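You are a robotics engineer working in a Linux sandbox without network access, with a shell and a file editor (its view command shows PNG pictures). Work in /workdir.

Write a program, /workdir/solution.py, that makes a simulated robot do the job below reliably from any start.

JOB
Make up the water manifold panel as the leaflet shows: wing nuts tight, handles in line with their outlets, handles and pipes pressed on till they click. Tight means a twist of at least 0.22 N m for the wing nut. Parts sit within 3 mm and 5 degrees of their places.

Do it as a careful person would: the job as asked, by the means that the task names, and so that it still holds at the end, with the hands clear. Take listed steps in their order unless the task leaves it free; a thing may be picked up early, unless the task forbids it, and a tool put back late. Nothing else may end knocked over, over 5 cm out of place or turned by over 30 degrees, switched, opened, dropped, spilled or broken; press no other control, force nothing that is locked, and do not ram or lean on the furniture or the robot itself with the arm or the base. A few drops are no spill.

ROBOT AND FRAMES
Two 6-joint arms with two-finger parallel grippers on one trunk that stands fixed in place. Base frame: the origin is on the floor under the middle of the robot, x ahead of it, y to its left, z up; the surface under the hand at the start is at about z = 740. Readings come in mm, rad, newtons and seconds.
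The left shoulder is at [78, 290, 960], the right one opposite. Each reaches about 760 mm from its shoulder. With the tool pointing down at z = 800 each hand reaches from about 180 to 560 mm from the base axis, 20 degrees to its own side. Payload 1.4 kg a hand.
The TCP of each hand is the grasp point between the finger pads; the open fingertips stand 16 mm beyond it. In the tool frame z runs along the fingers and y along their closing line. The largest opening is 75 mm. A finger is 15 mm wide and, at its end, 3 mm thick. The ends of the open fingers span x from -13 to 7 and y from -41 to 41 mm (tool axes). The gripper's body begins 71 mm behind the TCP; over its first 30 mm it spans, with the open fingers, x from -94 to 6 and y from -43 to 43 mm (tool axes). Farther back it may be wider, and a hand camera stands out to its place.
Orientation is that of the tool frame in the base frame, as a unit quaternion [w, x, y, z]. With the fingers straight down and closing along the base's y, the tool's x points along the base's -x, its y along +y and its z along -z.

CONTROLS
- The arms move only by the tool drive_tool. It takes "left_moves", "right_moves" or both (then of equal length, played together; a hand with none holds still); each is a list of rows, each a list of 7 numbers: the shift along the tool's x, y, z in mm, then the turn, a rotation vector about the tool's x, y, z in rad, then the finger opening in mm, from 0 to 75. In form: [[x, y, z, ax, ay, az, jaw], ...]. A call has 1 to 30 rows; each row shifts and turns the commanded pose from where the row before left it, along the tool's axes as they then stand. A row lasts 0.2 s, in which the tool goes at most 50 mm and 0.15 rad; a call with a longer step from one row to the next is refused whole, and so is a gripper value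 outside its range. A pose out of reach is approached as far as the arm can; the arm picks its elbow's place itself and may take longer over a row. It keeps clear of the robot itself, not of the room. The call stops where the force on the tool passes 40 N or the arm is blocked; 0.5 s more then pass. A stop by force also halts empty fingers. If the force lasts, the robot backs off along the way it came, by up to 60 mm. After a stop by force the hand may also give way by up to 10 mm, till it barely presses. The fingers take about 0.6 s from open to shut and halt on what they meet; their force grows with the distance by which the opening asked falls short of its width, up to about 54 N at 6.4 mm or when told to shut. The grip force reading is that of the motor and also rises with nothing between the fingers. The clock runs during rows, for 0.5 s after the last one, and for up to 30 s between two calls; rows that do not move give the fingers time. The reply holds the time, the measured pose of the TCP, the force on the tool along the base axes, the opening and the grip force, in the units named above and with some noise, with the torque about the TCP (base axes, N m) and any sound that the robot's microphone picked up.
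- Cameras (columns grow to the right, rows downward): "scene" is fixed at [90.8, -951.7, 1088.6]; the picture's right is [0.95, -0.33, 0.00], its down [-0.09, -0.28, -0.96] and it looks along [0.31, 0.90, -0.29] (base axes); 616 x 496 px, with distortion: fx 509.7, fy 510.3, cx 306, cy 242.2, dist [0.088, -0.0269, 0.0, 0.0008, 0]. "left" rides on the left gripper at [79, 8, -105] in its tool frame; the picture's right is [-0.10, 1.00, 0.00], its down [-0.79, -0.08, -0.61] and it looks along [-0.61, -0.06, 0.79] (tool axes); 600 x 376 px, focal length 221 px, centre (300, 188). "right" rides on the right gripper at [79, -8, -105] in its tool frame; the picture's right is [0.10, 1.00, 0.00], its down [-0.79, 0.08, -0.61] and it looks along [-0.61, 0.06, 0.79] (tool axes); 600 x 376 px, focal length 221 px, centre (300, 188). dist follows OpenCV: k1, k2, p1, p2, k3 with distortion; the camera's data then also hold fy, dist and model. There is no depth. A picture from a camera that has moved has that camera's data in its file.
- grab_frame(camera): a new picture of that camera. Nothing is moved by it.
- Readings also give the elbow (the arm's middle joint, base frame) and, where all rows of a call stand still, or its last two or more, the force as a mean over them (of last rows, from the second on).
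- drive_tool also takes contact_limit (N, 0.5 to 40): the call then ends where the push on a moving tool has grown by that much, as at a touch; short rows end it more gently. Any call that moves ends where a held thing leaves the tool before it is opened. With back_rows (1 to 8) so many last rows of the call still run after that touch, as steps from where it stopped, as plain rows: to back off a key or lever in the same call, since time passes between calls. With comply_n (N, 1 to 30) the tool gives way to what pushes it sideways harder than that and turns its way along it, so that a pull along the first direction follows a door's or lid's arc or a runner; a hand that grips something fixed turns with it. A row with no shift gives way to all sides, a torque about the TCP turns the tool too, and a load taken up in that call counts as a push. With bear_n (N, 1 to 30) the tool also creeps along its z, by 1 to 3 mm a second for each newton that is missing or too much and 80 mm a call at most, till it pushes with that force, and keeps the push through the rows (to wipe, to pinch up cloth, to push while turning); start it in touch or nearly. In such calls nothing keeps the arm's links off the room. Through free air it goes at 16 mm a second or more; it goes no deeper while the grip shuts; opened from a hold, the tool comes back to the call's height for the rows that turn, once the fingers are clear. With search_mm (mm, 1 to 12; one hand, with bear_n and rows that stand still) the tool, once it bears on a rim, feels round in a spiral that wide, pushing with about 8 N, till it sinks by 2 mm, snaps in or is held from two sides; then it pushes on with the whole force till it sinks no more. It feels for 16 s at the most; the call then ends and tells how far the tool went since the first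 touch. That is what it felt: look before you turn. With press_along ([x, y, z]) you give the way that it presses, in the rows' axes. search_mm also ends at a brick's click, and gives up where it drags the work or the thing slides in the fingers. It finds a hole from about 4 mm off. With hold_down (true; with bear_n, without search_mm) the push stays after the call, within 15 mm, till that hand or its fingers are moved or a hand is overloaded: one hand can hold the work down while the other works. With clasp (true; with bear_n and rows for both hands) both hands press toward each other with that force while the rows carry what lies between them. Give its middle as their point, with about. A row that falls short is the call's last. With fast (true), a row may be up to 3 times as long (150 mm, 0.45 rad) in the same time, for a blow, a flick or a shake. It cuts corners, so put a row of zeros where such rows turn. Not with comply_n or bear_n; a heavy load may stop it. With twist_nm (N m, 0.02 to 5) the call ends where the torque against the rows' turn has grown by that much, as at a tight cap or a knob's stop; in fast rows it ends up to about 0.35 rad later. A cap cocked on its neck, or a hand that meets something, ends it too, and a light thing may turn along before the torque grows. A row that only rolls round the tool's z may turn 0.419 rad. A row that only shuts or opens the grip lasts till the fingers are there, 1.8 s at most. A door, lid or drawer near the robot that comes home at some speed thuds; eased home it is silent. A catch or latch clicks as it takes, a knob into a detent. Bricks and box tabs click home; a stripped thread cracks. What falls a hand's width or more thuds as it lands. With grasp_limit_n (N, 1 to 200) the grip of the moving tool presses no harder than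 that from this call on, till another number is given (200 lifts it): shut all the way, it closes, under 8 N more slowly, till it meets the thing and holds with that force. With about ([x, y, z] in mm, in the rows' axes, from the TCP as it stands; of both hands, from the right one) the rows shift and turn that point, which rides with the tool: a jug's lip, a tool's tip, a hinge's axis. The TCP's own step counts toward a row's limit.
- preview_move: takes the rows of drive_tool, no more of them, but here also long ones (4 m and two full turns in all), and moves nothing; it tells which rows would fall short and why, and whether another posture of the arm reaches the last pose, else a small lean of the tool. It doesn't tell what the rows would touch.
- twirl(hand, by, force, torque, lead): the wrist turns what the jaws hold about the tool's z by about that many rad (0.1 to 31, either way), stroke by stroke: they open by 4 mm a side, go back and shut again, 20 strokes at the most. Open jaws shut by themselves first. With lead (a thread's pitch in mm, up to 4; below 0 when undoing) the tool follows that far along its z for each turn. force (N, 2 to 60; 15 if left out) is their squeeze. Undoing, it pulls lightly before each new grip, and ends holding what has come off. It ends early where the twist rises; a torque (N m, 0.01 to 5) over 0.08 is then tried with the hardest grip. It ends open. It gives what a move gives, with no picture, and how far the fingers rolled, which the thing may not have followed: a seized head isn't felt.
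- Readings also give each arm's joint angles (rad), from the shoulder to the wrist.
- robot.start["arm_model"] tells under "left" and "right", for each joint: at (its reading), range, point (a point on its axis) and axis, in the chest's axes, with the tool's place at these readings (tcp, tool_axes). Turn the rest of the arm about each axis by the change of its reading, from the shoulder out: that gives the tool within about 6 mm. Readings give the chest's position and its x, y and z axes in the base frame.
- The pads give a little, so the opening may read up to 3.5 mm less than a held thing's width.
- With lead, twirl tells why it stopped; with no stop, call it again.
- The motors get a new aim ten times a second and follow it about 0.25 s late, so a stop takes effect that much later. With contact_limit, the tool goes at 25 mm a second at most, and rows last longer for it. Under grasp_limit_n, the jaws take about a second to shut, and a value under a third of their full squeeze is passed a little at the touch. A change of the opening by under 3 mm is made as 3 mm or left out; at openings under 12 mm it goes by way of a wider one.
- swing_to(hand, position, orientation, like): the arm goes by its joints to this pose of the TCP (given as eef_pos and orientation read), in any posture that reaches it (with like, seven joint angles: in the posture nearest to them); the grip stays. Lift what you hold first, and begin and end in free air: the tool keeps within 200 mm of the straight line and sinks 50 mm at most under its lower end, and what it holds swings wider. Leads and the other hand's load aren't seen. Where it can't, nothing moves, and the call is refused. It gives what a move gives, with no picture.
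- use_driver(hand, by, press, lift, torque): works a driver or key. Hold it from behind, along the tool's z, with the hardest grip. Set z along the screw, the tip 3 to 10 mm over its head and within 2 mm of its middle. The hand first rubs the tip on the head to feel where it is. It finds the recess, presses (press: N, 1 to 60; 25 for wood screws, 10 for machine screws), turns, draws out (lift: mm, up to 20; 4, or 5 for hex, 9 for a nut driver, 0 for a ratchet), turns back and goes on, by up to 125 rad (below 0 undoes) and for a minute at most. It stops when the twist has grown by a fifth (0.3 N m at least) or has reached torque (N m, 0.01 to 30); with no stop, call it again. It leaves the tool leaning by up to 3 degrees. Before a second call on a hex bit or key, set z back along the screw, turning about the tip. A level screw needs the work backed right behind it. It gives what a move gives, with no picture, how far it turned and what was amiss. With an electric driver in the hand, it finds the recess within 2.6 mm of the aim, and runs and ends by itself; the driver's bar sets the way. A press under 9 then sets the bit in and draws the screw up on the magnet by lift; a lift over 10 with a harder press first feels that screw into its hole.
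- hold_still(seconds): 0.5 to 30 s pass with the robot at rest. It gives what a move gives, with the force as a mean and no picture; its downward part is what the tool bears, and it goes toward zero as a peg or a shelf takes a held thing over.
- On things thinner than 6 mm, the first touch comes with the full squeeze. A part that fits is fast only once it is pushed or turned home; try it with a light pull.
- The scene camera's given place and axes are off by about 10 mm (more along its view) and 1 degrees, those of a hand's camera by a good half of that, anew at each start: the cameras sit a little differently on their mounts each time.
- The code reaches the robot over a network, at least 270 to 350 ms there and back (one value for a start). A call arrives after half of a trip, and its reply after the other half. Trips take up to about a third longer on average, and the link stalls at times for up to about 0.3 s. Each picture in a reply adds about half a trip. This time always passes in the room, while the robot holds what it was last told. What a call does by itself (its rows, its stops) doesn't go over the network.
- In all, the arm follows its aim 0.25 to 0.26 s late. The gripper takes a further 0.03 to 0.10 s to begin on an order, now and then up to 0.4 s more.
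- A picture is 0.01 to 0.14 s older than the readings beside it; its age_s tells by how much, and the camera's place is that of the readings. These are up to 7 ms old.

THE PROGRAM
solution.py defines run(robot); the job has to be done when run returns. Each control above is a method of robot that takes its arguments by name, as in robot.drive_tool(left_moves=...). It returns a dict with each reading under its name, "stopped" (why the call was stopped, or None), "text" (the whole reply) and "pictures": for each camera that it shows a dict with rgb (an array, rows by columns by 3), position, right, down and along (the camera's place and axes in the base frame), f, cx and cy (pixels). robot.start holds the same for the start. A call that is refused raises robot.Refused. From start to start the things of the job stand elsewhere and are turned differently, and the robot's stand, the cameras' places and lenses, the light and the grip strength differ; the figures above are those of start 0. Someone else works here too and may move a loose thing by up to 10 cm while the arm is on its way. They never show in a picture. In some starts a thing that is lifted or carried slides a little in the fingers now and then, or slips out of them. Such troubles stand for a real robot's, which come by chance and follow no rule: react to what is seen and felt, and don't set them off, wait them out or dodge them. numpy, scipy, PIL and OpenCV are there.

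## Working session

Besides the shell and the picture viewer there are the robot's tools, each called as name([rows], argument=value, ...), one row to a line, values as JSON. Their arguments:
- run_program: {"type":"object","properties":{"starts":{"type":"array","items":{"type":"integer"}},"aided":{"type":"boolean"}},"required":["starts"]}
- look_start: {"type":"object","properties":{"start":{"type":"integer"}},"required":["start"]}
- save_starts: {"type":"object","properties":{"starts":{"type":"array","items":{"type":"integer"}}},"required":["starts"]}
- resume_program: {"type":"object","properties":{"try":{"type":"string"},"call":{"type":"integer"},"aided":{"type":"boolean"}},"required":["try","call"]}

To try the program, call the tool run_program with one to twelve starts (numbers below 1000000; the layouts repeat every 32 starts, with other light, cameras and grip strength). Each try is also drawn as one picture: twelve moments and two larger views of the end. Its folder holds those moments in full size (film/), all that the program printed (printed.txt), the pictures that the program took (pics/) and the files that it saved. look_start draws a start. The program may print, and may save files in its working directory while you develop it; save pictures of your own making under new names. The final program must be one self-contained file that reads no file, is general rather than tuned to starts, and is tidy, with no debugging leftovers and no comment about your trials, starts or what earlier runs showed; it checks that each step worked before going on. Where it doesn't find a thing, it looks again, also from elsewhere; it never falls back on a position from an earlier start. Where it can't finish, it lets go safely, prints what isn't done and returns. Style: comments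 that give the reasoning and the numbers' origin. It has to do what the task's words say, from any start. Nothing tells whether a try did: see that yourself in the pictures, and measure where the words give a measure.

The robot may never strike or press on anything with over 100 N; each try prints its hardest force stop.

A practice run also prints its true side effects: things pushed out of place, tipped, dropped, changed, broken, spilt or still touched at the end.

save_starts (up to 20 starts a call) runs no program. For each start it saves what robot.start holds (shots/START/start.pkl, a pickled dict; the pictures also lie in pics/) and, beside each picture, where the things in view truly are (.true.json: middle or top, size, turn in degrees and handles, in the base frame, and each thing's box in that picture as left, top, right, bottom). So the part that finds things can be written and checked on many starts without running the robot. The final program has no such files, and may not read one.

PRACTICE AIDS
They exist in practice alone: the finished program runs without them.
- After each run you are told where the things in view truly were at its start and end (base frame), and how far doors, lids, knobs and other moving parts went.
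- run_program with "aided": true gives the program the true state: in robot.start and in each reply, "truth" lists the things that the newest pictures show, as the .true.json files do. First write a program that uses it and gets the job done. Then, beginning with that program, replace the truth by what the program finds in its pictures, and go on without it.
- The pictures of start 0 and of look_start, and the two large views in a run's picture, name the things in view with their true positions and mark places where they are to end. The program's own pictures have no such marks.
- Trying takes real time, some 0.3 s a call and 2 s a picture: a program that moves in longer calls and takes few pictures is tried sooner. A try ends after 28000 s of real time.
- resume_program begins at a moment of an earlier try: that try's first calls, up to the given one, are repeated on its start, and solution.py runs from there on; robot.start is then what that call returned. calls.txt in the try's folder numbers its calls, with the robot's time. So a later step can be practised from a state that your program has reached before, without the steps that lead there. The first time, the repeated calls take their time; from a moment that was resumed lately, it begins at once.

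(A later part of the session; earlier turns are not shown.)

```bash
cd /workdir; ls; wc -l src/*.py
```

```text
D.pkl
__pycache__
bak
exp
par.pkl
pics
runs
shots
solution.py
src
start0
tools
view
   265 src/arm.py
   228 src/find.py
   239 src/hands.py
    12 src/head.py
   264 src/job.py
   100 src/kin.py
   247 src/plan.py
   106 src/shapes.py
   101 src/solid.py
    91 src/space.py
   364 src/work.py
   455 src/world.py
  2472 total
```

```bash
cd /workdir; cat src/hands.py
```

```text
# ---------------------------------------------------------------- handling

class Hands(Lookout):
    """Takes parts up, turns them by setting them down, and offers them to their seats."""

    def stops(self, part):
        """The poses in which a part can be set down: in each way that it can lie, turned in steps of 30 degrees,
        on a free spot handy for each arm and one that both reach. For want of room, where it lay at first."""
        relief = self.relief(but=[part])
        level = (abs(relief.height - self.tray.T[2, 3]) < 3).astype('u1')
        p = carry(self.tray.T, np.mgrid[-150:151:10, -380:381:10, 0:1].reshape(3, -1).T)
        free = cv2.distanceTransform(level, cv2.DIST_L2, 3).ravel()[relief.cells(p)] - part.shape.radius
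        if free.max() < 3:
            return (self.tray.T @ (inv(self.tray.T) @ part.T if part.home is None else part.home))[None]
        far = np.array([np.linalg.norm((p - arm.chain.point[0])[:, :2], axis=1) for arm in self.arms])
        spots = []
        for awkward in (*abs(far - 360), far.max(0) - 400):   # 360 mm out, the hand can lean every way
            spot = p[(awkward / 100 + 20 / free.clip(0.01)).argmin()]
            if all(np.linalg.norm(spot - other) > 40 for other in spots):
                spots.append(spot)
        turns = spin(UP, np.radians(range(0, 360, 30)))
        return np.array([pose(turn, spot) @ rest for spot in spots for rest in part.kind.rests for turn in turns])

    def route(self, part, goals, rise, extra=0):
        """Plans the part's way to one of these poses, from which the hand must be able to rise so far."""
        def goal_costs(arm, relief, T, opening):
            costs = pose_costs(arm, relief, T, opening, rise) + np.reshape(extra, (-1, 1, 1))
            # The part may sit a few degrees off in the fingers, and the camera aims it best from above.
            ok = costs < NEVER
            sight = unit(T[ok, :3, :3] @ arm.lens[:3, 3])
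            costs[ok] += 25 * (0.15 - arm.room(T[ok])).clip(0) + 4 * (0.6 - sight[:, 2]).clip(0)
            return costs

        reliefs = {arm: self.relief(arm.other.parked, [part]) for arm in self.arms}
        options = {arm: picks(arm, self.relief(arm.other.parked), reliefs[arm], part) for arm in self.arms}
        route = Route(part, options, reliefs, goals, goal_costs, self.stops(part))
        if route.cost >= NEVER:   # the first time it gets a closer look, and the others go first
            part.misses, again, part.cornered = 2, part.cornered, True
            if again:
                self.shove(part)
            raise Trouble('I find no way to grip the %s and put it in place' % part.name)
        return route

    def shove(self, part):
        """Pushes a part that can't be gripped where it lies toward more room, if there is a way to."""
        plans = [(*shoves(arm, self.relief(arm.other.parked), self.relief(arm.other.parked, [part])), arm) for arm in self.arms]
        cost, T, shift, arm = min(plans, key=lambda plan: plan[0])
        if cost < NEVER / 2:
            start, arm.jaw = inv(self.tray.T) @ T, 0.0
            self.park(arm.other)
            arm.go(backed(T, 35), self.relief(arm.other.column))
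            for back, shake in (17, 3), (0, 2):
                self.look(arm)
                arm.settle(backed(self.tray.T @ start, back), shake)
            arm.follow([moved(self.tray.T @ start, shift * share) for share in np.linspace(0, 1, 13)[1:]], contact_limit=18)
            arm.relax()
            arm.line(backed(moved(arm.T, -3 * unit(shift)), 35), 9, 3)
            part.lay(moved(part.T, 0.7 * shift), self.tray, 0.2, 0.02, 5, 0.5)
            part.misses = 2

    def roomy(self, T, part, width):
        """The opening that keeps the fingers best clear of a part and of its neighbours, with nothing else between them."""
        relief, openings = self.relief(), np.minimum(width + np.arange(6, 25, 2), 75)
        slack = np.min([relief.slack(np.array([backed(T, way)] * len(openings)), openings) for way in (0, 7, 14, 25)], 0)
        swept = np.minimum.accumulate(self.relief(but=[part]).slack(np.array([T] * len(openings)), openings))
        return openings[(np.minimum(slack, swept).clip(None, 2) - abs(openings - width - 16) / 100).argmax()]

    def expect(self, thing, view):
        share = view.share(thing)
        if share is not None and share < self.LOST:
            thing.misses = 2
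            raise Trouble('the %s is not where I thought' % thing.name)
        return view

    def take(self, route):
        part, arm, planned = route.part, route.arm, route.part.T
        width = part.kind.width[route.way]
        self.park(arm.other)
        arm.jaw = self.roomy(part.T @ route.pick, part, width)
        arm.go(backed(part.T @ route.pick, 35), self.relief(arm.other.column))
        part.loosen(part.doubt(0.02, 0.01, 0.7, 0.3))
        for back, shake in (17, 3), (0, 2):
            self.expect(part, self.look(arm, part))
            if np.dot(apart(part.T, planned), (1, part.shape.radius)) > 8:
                raise Trouble('the %s lies otherwise than I planned for' % part.name)
            arm.settle(backed(part.T @ route.pick, back), shake)
        # The jaws centre the part and square a long one to their pads; a small one they square in part only.
        off, askew = inv(arm.T) @ part.T @ route.grip, 0.5 * part.kind.small
        step = np.r_[rotvec(off[:3, :3]), off[:3, 3]] * [askew, 1, askew, 1, 0, 1]
        arm.grip(0)
        if not -4 < arm.opening - width < 2:   # the pads give by up to 3.5 mm
            part.misses = 2
            part.kind.distrust(route.way)
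            raise Trouble('the grip on the %s reads %.1f mm' % (part.name, arm.opening))
        A, part.home = adjoint(route.hold), inv(self.tray.T) @ part.T if part.home is None else part.home
        doubt = np.r_[[0.015 if part.kind.small else 0.025] * 3, 0.7, 0.4, 0.7] + abs(step) * [1, 0, 1, 0, 0, 0]
        part.put(arm.T @ nudge(step) @ inv(route.hold), A @ np.diag(doubt ** 2) @ A.T, arm)
        part.loosen(part.doubt(0.06, 0, 0, 0))   # the finger that comes first may turn it where it lies
        part.way, part.cornered = route.way, False
        arm.hold(part)
        arm.line(moved(arm.T, 34 * UP), 8, 2)   # the pipes stand 20 mm deep in their blocks
        self.expect(part, self.look(arm))

    def over(self, arm, place, height):
        """The tool's pose that has the held part so high over a place."""
        T = moved(place @ inv(arm.held.local), height * UP)
        if arm.room(T) < -0.03:
            raise Trouble('the %s has turned in the fingers too far to be put in place' % arm.held.name)
        return T

    def let_go(self, arm, place, carrier, *doubt):
        """Opens, backs off and looks how the part has come to lie; it should be about at that place."""
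        part = arm.held
        arm.relax()
        part.lay(place, carrier, *doubt)
        arm.hold(None)
        arm.grip(self.roomy(arm.T, part, part.width))
        arm.loosen(1)
        arm.line(backed(arm.T, 35), 9, 3)
        self.expect(part, self.look(arm, part))

    def set_down(self, arm, target, settled):
        """Puts the held part down; both poses are in the tray's axes."""
        arm.go(self.over(arm, self.tray.T @ target, 22), self.relief(arm.other.column))
        self.expect(arm.held, self.look(arm))
        arm.settle(self.over(arm, self.tray.T @ target, 0), 1.7)
        self.let_go(arm, self.tray.T @ settled, self.tray, 0.1, 0.02, 2.5, 0.5)

    def bring(self, part, seats, rise):
        """Gets the part into a hand that can put it on one of these seats; returns that arm and seat."""
        for _ in range(6):
            self.review(part)
            route = self.route(part, self.panel.T @ np.array(seats), rise)
            stop = inv(self.tray.T) @ [route.target, route.settled]
            self.take(route)
            if route.goal is not None:
                return route.arm, seats[route.goal]
            self.set_down(route.arm, *stop)
        raise Trouble('the %s does not stay as I set it down' % part.name)

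    def miss(self, part, seat):
        """How far a part is from its seat: its shift in the panel's axes, its tilt and its turn in degrees."""
        off = inv(self.panel.T @ seat) @ part.T
        turn = np.degrees([np.arccos(min(off[2, 2], 1)), np.arctan2(off[1, 0], off[0, 0])])
        return seat[:3, :3] @ off[:3, 3], *turn

    def offer(self, arm, seat, mouth):
        """Holds the part in line with its seat, 5 mm over the height at which they would first touch."""
        arm.go(self.over(arm, self.panel.T @ seat, mouth + 24), self.relief(arm.other.column))
        self.expect(self.panel, self.expect(arm.held, self.look(arm)))
        arm.settle(self.over(arm, self.panel.T @ seat, mouth + 11))
        self.expect(arm.held, self.look(arm))
        for _ in range(3):
            arm.line_up(self.over(arm, self.panel.T @ seat, mouth + 5))
            self.expect(arm.held, self.look(arm))
            shift, tilt, turn = self.miss(arm.held, seat)
            if np.linalg.norm(shift[:2]) < 1.5 and max(tilt, abs(turn)) < 2:
                break

    def lower(self, arm, place, goal, step, most, shake):
        """Lowers the held part till it is so high over a place, or clicks, and tells whether it got there.

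        Each time that it stalls, it is pushed by a step harder, up to the most, in N."""
        def height():
            return (arm.held.T - place)[2, 3]

        push, advance = 0, 7
        while height() > goal and 'snap' not in arm.sounds:
            wanted = max(height() - advance, goal - 2)
            arm.bear(push)
            arm.settle(self.over(arm, place, wanted), shake)
            if height() - wanted > 0.4 * advance:
                spare = min(most - push, 35 - arm.force)   # at 40 N the robot would back off and take the part along
                if spare < 2:
                    break
                push += min(step, spare)
            advance = 1.5 if push else 4
        return height() <= goal

    def enter(self, arm, seat, mouth, depth):
        """Lowers the part with a light tremor till a picture shows it sunk so deep past the mouth.

        Where it stays on the rim it is lifted, looked at, and tried a little to another side."""
        part, arm.sounds = arm.held, ''
        for peck in range(12):
            place = moved(self.panel.T @ seat, spin(UP, 2.4 * peck) @ X * 0.65 * np.sqrt(max(peck - 1, 0)))
            if peck:
                arm.line_up(self.over(arm, place, mouth + 4))
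            sunk = self.lower(arm, place, mouth - depth, 3, 6, 1.6)
            arm.relax()
            if 'snap' in arm.sounds:
                return
            if sunk:   # or the hand has sunk alone, as the part gave way in the fingers
                arm.loosen(1)
                self.expect(part, self.look(arm))
                shift, tilt, _ = self.miss(part, seat)
                if np.linalg.norm(shift[:2]) < 5 and mouth - shift[2] > depth - 1.5 and tilt < 12:   # beside it would be 8 mm
                    return
            arm.settle(self.over(arm, self.panel.T @ seat, mouth + 6), 1.6)
            arm.loosen(1)
            self.expect(part, self.look(arm))
        raise Trouble('the %s does not go onto its seat' % part.name)

    def recover(self):
        """Gets the hands clear and empty after a step has gone wrong."""
        for arm in self.arms:
            part = arm.held
            if part is not None and arm.opening < 0.6 * part.width - 2:
                arm.hold(None)
                part.kind.distrust(part.way)
                part.lay(moved(part.T, (self.relief().top(part.middle) + 8 - part.middle[2]) * UP), self.tray, 0.1, 0.1, 2, 2)
                part.misses = 2
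            arm.relax()
            arm.loosen(2)
            if arm.clearance(arm.T[None], self.relief())[0] < arm.CLEAR:
                if arm.held is None and arm.jaw == 0:
                    arm.grip(arm.opening + 12)
                arm.line(backed(arm.T, 35) if arm.held is None else moved(arm.T, 35 * UP), 8, 3)
        if self.surveyed and self.panel.misses >= 2:
            self.find_panel_again()
        for arm in self.arms:
            if arm.held is not None:
                self.put_away(arm)

    def put_away(self, arm):
        """Sets the held part down on a free spot or where it lay, feeling for the touch, as I may be wrong about how it is held."""
        part, relief = arm.held, self.relief(arm.other.column)
        places = (np.array([*self.stops(part), self.tray.T @ part.home])[:, None] @ part.kind.same).reshape(-1, 4, 4)
        T = eased(places, inv(part.local), part.kind) @ inv(part.local)
        last_resort = np.arange(len(T)) >= len(T) - len(part.kind.same)
        best = (pose_costs(arm, relief, T, part.width + 10, 32) + 9 * last_resort).argmin()
        arm.go(moved(T[best], 32 * UP), relief)
        arm.settle(moved(T[best], 20 * UP))
        arm.line(moved(T[best], -2 * UP), 3, contact_limit=7)
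        with suppress(Trouble):
            self.let_go(arm, places[best], self.tray, 0.1, 0.05, 2.5, 1)
        part.misses = 2
```

```bash
cd /workdir; cat src/job.py
```

```text
# ---------------------------------------------------------------- the job

def seat_at(x, y, z):
    return pose(None, [x, y, z])


class Job(Hands):
    """The leaflet's steps. A part counts as fitted, and gets its seat, only once a picture shows it there."""
    SIDE = {RED: 1, BLUE: -1}   # each manifold's outlets rest on the strip of its colour
    THREAD_Z = 58               # a nut slips this low over the stud's plain tip, by the pictures
    SNUG_Z = BAR_Z + 12.8       # and meets the bar here
    NUT_CLEAR = 50              # the opening that leaves 6 mm beside the wings' tips
    TWIST = 0.58                # N m as read: the job's 0.22, up to 0.15 of the wrist's friction, and 0.2 to be sure

    def free(self, seats, part):
        """Those of the seats on which no other part of its kind is."""
        taken = [carry(inv(self.panel.T), other.middle[None])[0] for other in self.parts
                 if other.kind is part.kind and other is not part and other.local is not None]
        return [seat for seat in seats if all(np.linalg.norm((seat[:3, 3] - p)[:2]) > 15 for p in taken)]

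    def check(self, part, seat, shift, height, tilt, turn):
        """Demands that the part lies within these limits of its seat; a doubt is settled from two more sides."""
        for last in False, True:
            off, *angles = self.miss(part, seat)
            if np.linalg.norm(off[:2]) < shift and abs(off[2]) < height and (np.abs(angles) < (tilt, turn)).all() and not part.misses:
                part.seat = seat
                return
            if not last:
                part.loosen(part.doubt(0.03, 0.03, 1, 1))
                self.inspect(part.middle, 30 + part.shape.radius / 2, watch=part)
        raise Trouble('the %s is not right on its seat' % part.name)

    def set_aside(self, part):
        places = self.stops(part)
        route = self.route(part, moved(places, 0.5 * UP), 30, 3 * (places[:, 2, 2] < 0.9))
        stop = inv(self.tray.T) @ [route.target, route.settled]
        self.take(route)
        self.set_down(route.arm, *stop)

    def clear_way(self):
        """Moves small parts aside that lie on the panel, or that no hand could reach once it is built up."""
        built = [Ghost(self.manifolds[colour][0].shape, seat_at(side * SEAT_X, 0, SEAT_Z), self.panel) for colour, side in self.SIDE.items()]
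        built += [Ghost(self.nuts[0].shape, seat_at(0, y, self.THREAD_Z), self.panel) for y in (STUD_Y, -STUD_Y)]
        manifolds = self.manifolds[RED] + self.manifolds[BLUE]

        def pick_cost(part, but=(), more=()):
            return min(cost for arm in self.arms for cost, _ in picks(
                arm, self.relief(arm.other.parked, but, more), self.relief(arm.other.parked, [part, *but], more), part))

        for part in self.loose():
            outside = (abs(carry(inv(self.panel.T), part.middle[None])[0, :2]) - [130, 135]).max()
            if part not in manifolds and outside < 80:
                self.review(part)
                now = pick_cost(part)
                if now < NEVER and (outside < 0 or pick_cost(part, manifolds, built) > now + 3):
                    self.set_aside(part)

    def fit_manifold(self, part):
        self.clear_way()
        # 8 mm over its seat the round body is still 2 mm clear of the saddles' posts.
        arm, seat = self.bring(part, [seat_at(self.SIDE[part.colour] * SEAT_X, 0, SEAT_Z)], 40)
        self.offer(arm, seat, 8)
        self.enter(arm, seat, 8, 6.8)
        self.let_go(arm, self.panel.T @ seat, self.panel, 0.01, 0.015, 1, 1)
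        self.check(part, seat, 2.3, 1.2, 1.8, 2)

    def fit_bar(self, part):
        mouth = STUD_TOP - BAR_Z
        arm, seat = self.bring(part, self.free([seat_at(0, y, BAR_Z) for y in (STUD_Y, -STUD_Y)], part), mouth + 24)
        self.offer(arm, seat, mouth)
        self.enter(arm, seat, mouth, 7.5)
        # Its hole has 1 mm of play. It keeps inward till it is below the fence's top, 7.5 mm
        # up, then outward to pass the manifolds' collars, which stand 3.9 mm above the seat.
        for height, outward in (4.5, -1.5), (-1.5, 2.5):
            place = self.panel.T @ moved(seat, outward * np.sign(seat[1, 3]) * Y)
            arm.settle(self.over(arm, place, height), 1.3)
        self.let_go(arm, self.panel.T @ seat, self.panel, 0.02, 0.04, 0.7, 1.2)
        self.check(part, seat, 2, 1.3, 2.3, 4)

    def start_nut(self, part):
        mouth = STUD_TOP - self.THREAD_Z
        studs = self.free([seat_at(0, y, self.THREAD_Z) for y in (STUD_Y, -STUD_Y)], part)
        arm, seat = self.bring(part, [stud @ pose(spin(Z, a)) for stud in studs for a in np.radians(range(0, 180, 15))], mouth + 24)
        self.offer(arm, seat, mouth)
        self.enter(arm, seat, mouth, 4.3)
        self.let_go(arm, self.panel.T @ seat, self.panel, 0.15, 0.03, 0.5, 1.2)
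        self.check(part, seat, 2, 4, 10, 180)

    def on_stud(self, nut, turn=0):
        """The nut's pose, set true on its stud and turned clockwise so far along the thread of 1 mm pitch."""
        L = inv(self.panel.T) @ nut.T
        return self.panel.T @ pose(spin(Z, np.arctan2(L[1, 0], L[0, 0]) - turn), [*nut.seat[:2, 3], L[2, 3] - turn / 2 / np.pi])

    def to_go(self, nut):
        return (inv(self.panel.T) @ nut.T)[2, 3] - self.SNUG_Z

    def watch_nut(self, arm, nut):
        self.expect(nut, self.look(arm, nut, (0.3, 0.02, 0.5, 1), (0, 0.6, -0.6, 1.2, -1.2, 1.6)))

    def plan_stroke(self, nut, snug):
        """The arm, the grip and the turns of the longest stroke about the stud, leaning if it is far."""
        turns, kind, plans = np.arange(25) * 0.135, nut.kind, []
        T = np.array([self.on_stud(nut, turn) for turn in turns])[:, None, None] @ kind.grips
        for arm in self.arms:
            costs = pose_costs(arm, self.relief(arm.other.parked, [nut]), T, self.NUT_CLEAR, 20).reshape(len(turns), -1)
            able = np.cumprod(costs < NEVER, 0)
            count = able.sum(0)
            worth = turns[1] * count - 0.3 * (costs * able).sum(0) / count.clip(1) - 0.1 * np.repeat(kind.depth - 8, len(kind.same))
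            # Under a strong twist the pads slip off the wings' tips, while on the hub the wings catch them.
            worth -= 0.6 * snug * np.repeat(kind.width > 30, len(kind.same)) + 0.3 * (arm is not self.nearest(nut.middle))
            worth -= NEVER * (count < 4)
            k = worth.argmax()
            plans.append((worth[k], arm, k // len(kind.same), kind.grips.reshape(-1, 4, 4)[k], turns[1:count[k]]))
        worth, *plan = max(plans, key=lambda plan: plan[0])
        if worth < -NEVER / 2:
            raise Trouble('no hand can turn the wing nut')
        return plan

    def stroke(self, nut, snug):
        """Turns the nut by one stroke; tells whether the twist ended it.

        The robot's stop only notices a twist that grows, so near the end I turn by 0.3 rad
        or so at a time, which adds about 0.15 N m, and read the twist myself."""
        for _ in range(3):   # the nut may have lagged behind the last stroke
            arm, way, grip, turns = self.plan_stroke(nut, snug)
            planned = self.on_stud(nut)
            self.park(arm.other)
            arm.jaw = self.NUT_CLEAR
            arm.go(backed(planned @ grip, 20), self.relief(arm.other.column))
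            self.watch_nut(arm, nut)
            if apart(self.on_stud(nut), planned)[1] < 0.2:
                break
        else:
            raise Trouble('I am not sure how the wing nut stands')
        arm.settle(self.on_stud(nut) @ grip, 2.5)
        arm.grip(0)
        if not -4 < arm.opening - nut.kind.width[way] < 2:
            raise Trouble('the grip on the wing nut reads %.1f mm' % arm.opening)
        start, hold = arm.T, inv(self.on_stud(nut)) @ arm.T
        curve, twist, stopped = [self.on_stud(nut, turn) @ hold for turn in turns], 0, None
        while curve and twist < self.TWIST and not stopped:
            count = len(curve) if not snug else 3 if twist < 0.3 else 2
            stopped, curve = arm.follow(curve[:count], twist_nm=self.TWIST if snug else 0.45), curve[count:]
            twist = arm.reply[arm.hand + '_ft_torque'][2]
        stalled = twist >= self.TWIST or 'torque' in str(stopped)
        turned = (0.5 - rotvec(arm.T[:3, :3] @ start[:3, :3].T)[2]) % (2 * np.pi) - 0.5
        nut.lay(self.on_stud(nut, turned), self.panel, 0.1, 0.01, 0.3, 0.4)
        self.panel.loosen(spread(Z, 0.004, 0, 0.7, 0))
        arm.relax()
        arm.grip(self.NUT_CLEAR)
        arm.loosen(1)
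        arm.line(backed(arm.T, 28), 9, 3 if stalled else 1)
        if stalled:
            self.watch_nut(arm, nut)
        return stalled

    def tighten(self, nut):
        """It is tight when it bears the full twist and lies on the bar."""
        for _ in range(45):
            if nut.stalls == 3:   # each further one would add to the strain on the thread
                raise Trouble('the wing nut jams above the bar')
            snug = nut.stalls > 0 or self.to_go(nut) < 1.8   # a stroke goes 0.5 mm, and I see its height to about 1
            nut.stalls = nut.stalls + 1 if self.stroke(nut, snug) else 0
            if snug and nut.stalls and self.to_go(nut) < 0.5 + nut.stalls:
                nut.tight = True
                return
        raise Trouble('the wing nut does not get tight')

    def fit_nut(self, nut):
        if nut.seat is not None and nut.misses >= 2:
            seat, nut.seat = nut.seat, None
            self.locate(nut)
            self.check(nut, seat, 2, 8, 10, 180)
        if nut.seat is None:
            self.start_nut(nut)
        self.tighten(nut)

    def start_on(self, part, x, z, mouth):
        """Sets a part loosely on a branch of the manifold of its colour."""
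        manifold, = self.manifolds[part.colour]
        x0, y0 = (inv(self.panel.T) @ manifold.T)[:2, 3]   # it has a millimetre or two of play in its saddles
        seats = [seat_at(x0 + self.SIDE[part.colour] * x, y0 + y, SEAT_Z + z) for y in BRANCHES]
        arm, seat = self.bring(part, self.free(seats, part), mouth + 24)
        self.offer(arm, seat, mouth)
        self.enter(arm, seat, mouth, 3.5)
        return arm, seat

    def press_home(self, arm, seat):
        """Presses the held part straight down till it clicks. Then it is fast: a pull would take the panel along."""
        part = arm.held
        self.lower(arm, self.panel.T @ seat, -8, 7, 45, 0)
        self.panel.loosen(spread(Z, 0.004, 0, 0.7, 0))
        if 'snap' in arm.sounds:
            part.seat = seat
        self.let_go(arm, self.panel.T @ seat, self.panel, 0.08, 0.015, 0.5, 1.2)
        if part.seat is None:
            raise Trouble('the %s has not clicked' % part.name)

    def fit_handle(self, part):
        """Once clicked it can't be turned, so it is pressed only when it is seen in line."""
        stem = STEM_X, STEM_FOOT, STEM_TOP - STEM_FOOT
        arm, seat = self.start_on(part, *stem)
        if lean_of(arm.T) > 0.8 and 'snap' not in arm.sounds:   # the stem keeps it upright for a steeper grip
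            self.let_go(arm, self.panel.T @ moved(seat, 2 * UP), self.panel, 0.15, 0.03, 0.7, 1.5)
            arm, seat = self.start_on(part, *stem)
        for _ in range(5):
            shift, _, turn = self.miss(part, seat)
            if abs(turn) < 1.4 or 'snap' in arm.sounds:
                return self.press_home(arm, seat)
            arm.settle(self.over(arm, self.panel.T @ seat, shift[2]), 1.6)
            arm.loosen(1)
            self.expect(part, self.look(arm))
        raise Trouble('the %s does not come into line' % part.name)

    def fit_pipe(self, part):
        self.press_home(*self.start_on(part, SOCKET_X, SOCKET_TOP - SOCKET_DEPTH, SOCKET_DEPTH))

    def to_do(self):
        """The first of the leaflet's steps that is not done, and the parts that it still lacks."""
        if not self.surveyed:
            return lambda _: self.survey(), [self.tray]
        far, near = (RED, BLUE) if self.panel.T[0, 0] > 0 else (BLUE, RED)   # in this order, so as not to reach over
        steps = ((self.fit_manifold, self.manifolds[far] + self.manifolds[near]), (self.fit_bar, self.bars), (self.fit_nut, self.nuts),
                 (self.fit_handle, self.handles[far] + self.handles[near]), (self.fit_pipe, self.pipes[far] + self.pipes[near]))
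        for step, parts in steps:
            parts = [part for part in parts if part.seat is None or part in self.nuts and not part.tight]
            if parts:
                return step, parts
        return None, []

    def attempt(self, step, *args):
        """Tells whether the step worked; it begins by clearing up if the one before did not."""
        try:
            if self.troubled:
                self.recover()
            step(*args)
            self.troubled = False
        except (Trouble, self.robot.Refused) as trouble:
            print('Trouble:', trouble)
            self.troubled = True
        return not self.troubled

    def build(self):
        """Works till all is done, or till the parts of a step have given trouble ten times each."""
        troubles = Counter()
        while True:
            step, parts = self.to_do()
            part = min(parts, key=lambda part: troubles[part], default=None)   # taking another first may free it
            if part is None or troubles[part] == 10:
                break
            troubles[part] += not self.attempt(step, part)
        for _ in range(4):
            if all(self.attempt(self.park, arm) for arm in self.arms):
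                break


def run(robot):
    job = Job(robot)
    job.build()
    undone = Counter(part.name + ' not fitted' for part in job.parts if part.seat is None)
    undone += Counter('wing nut not tight' for nut in job.nuts if not nut.tight)
    print('Not done: ' + ', '.join('%d x %s' % (n, what) for what, n in undone.items()) if undone else 'The panel is made up.')
```

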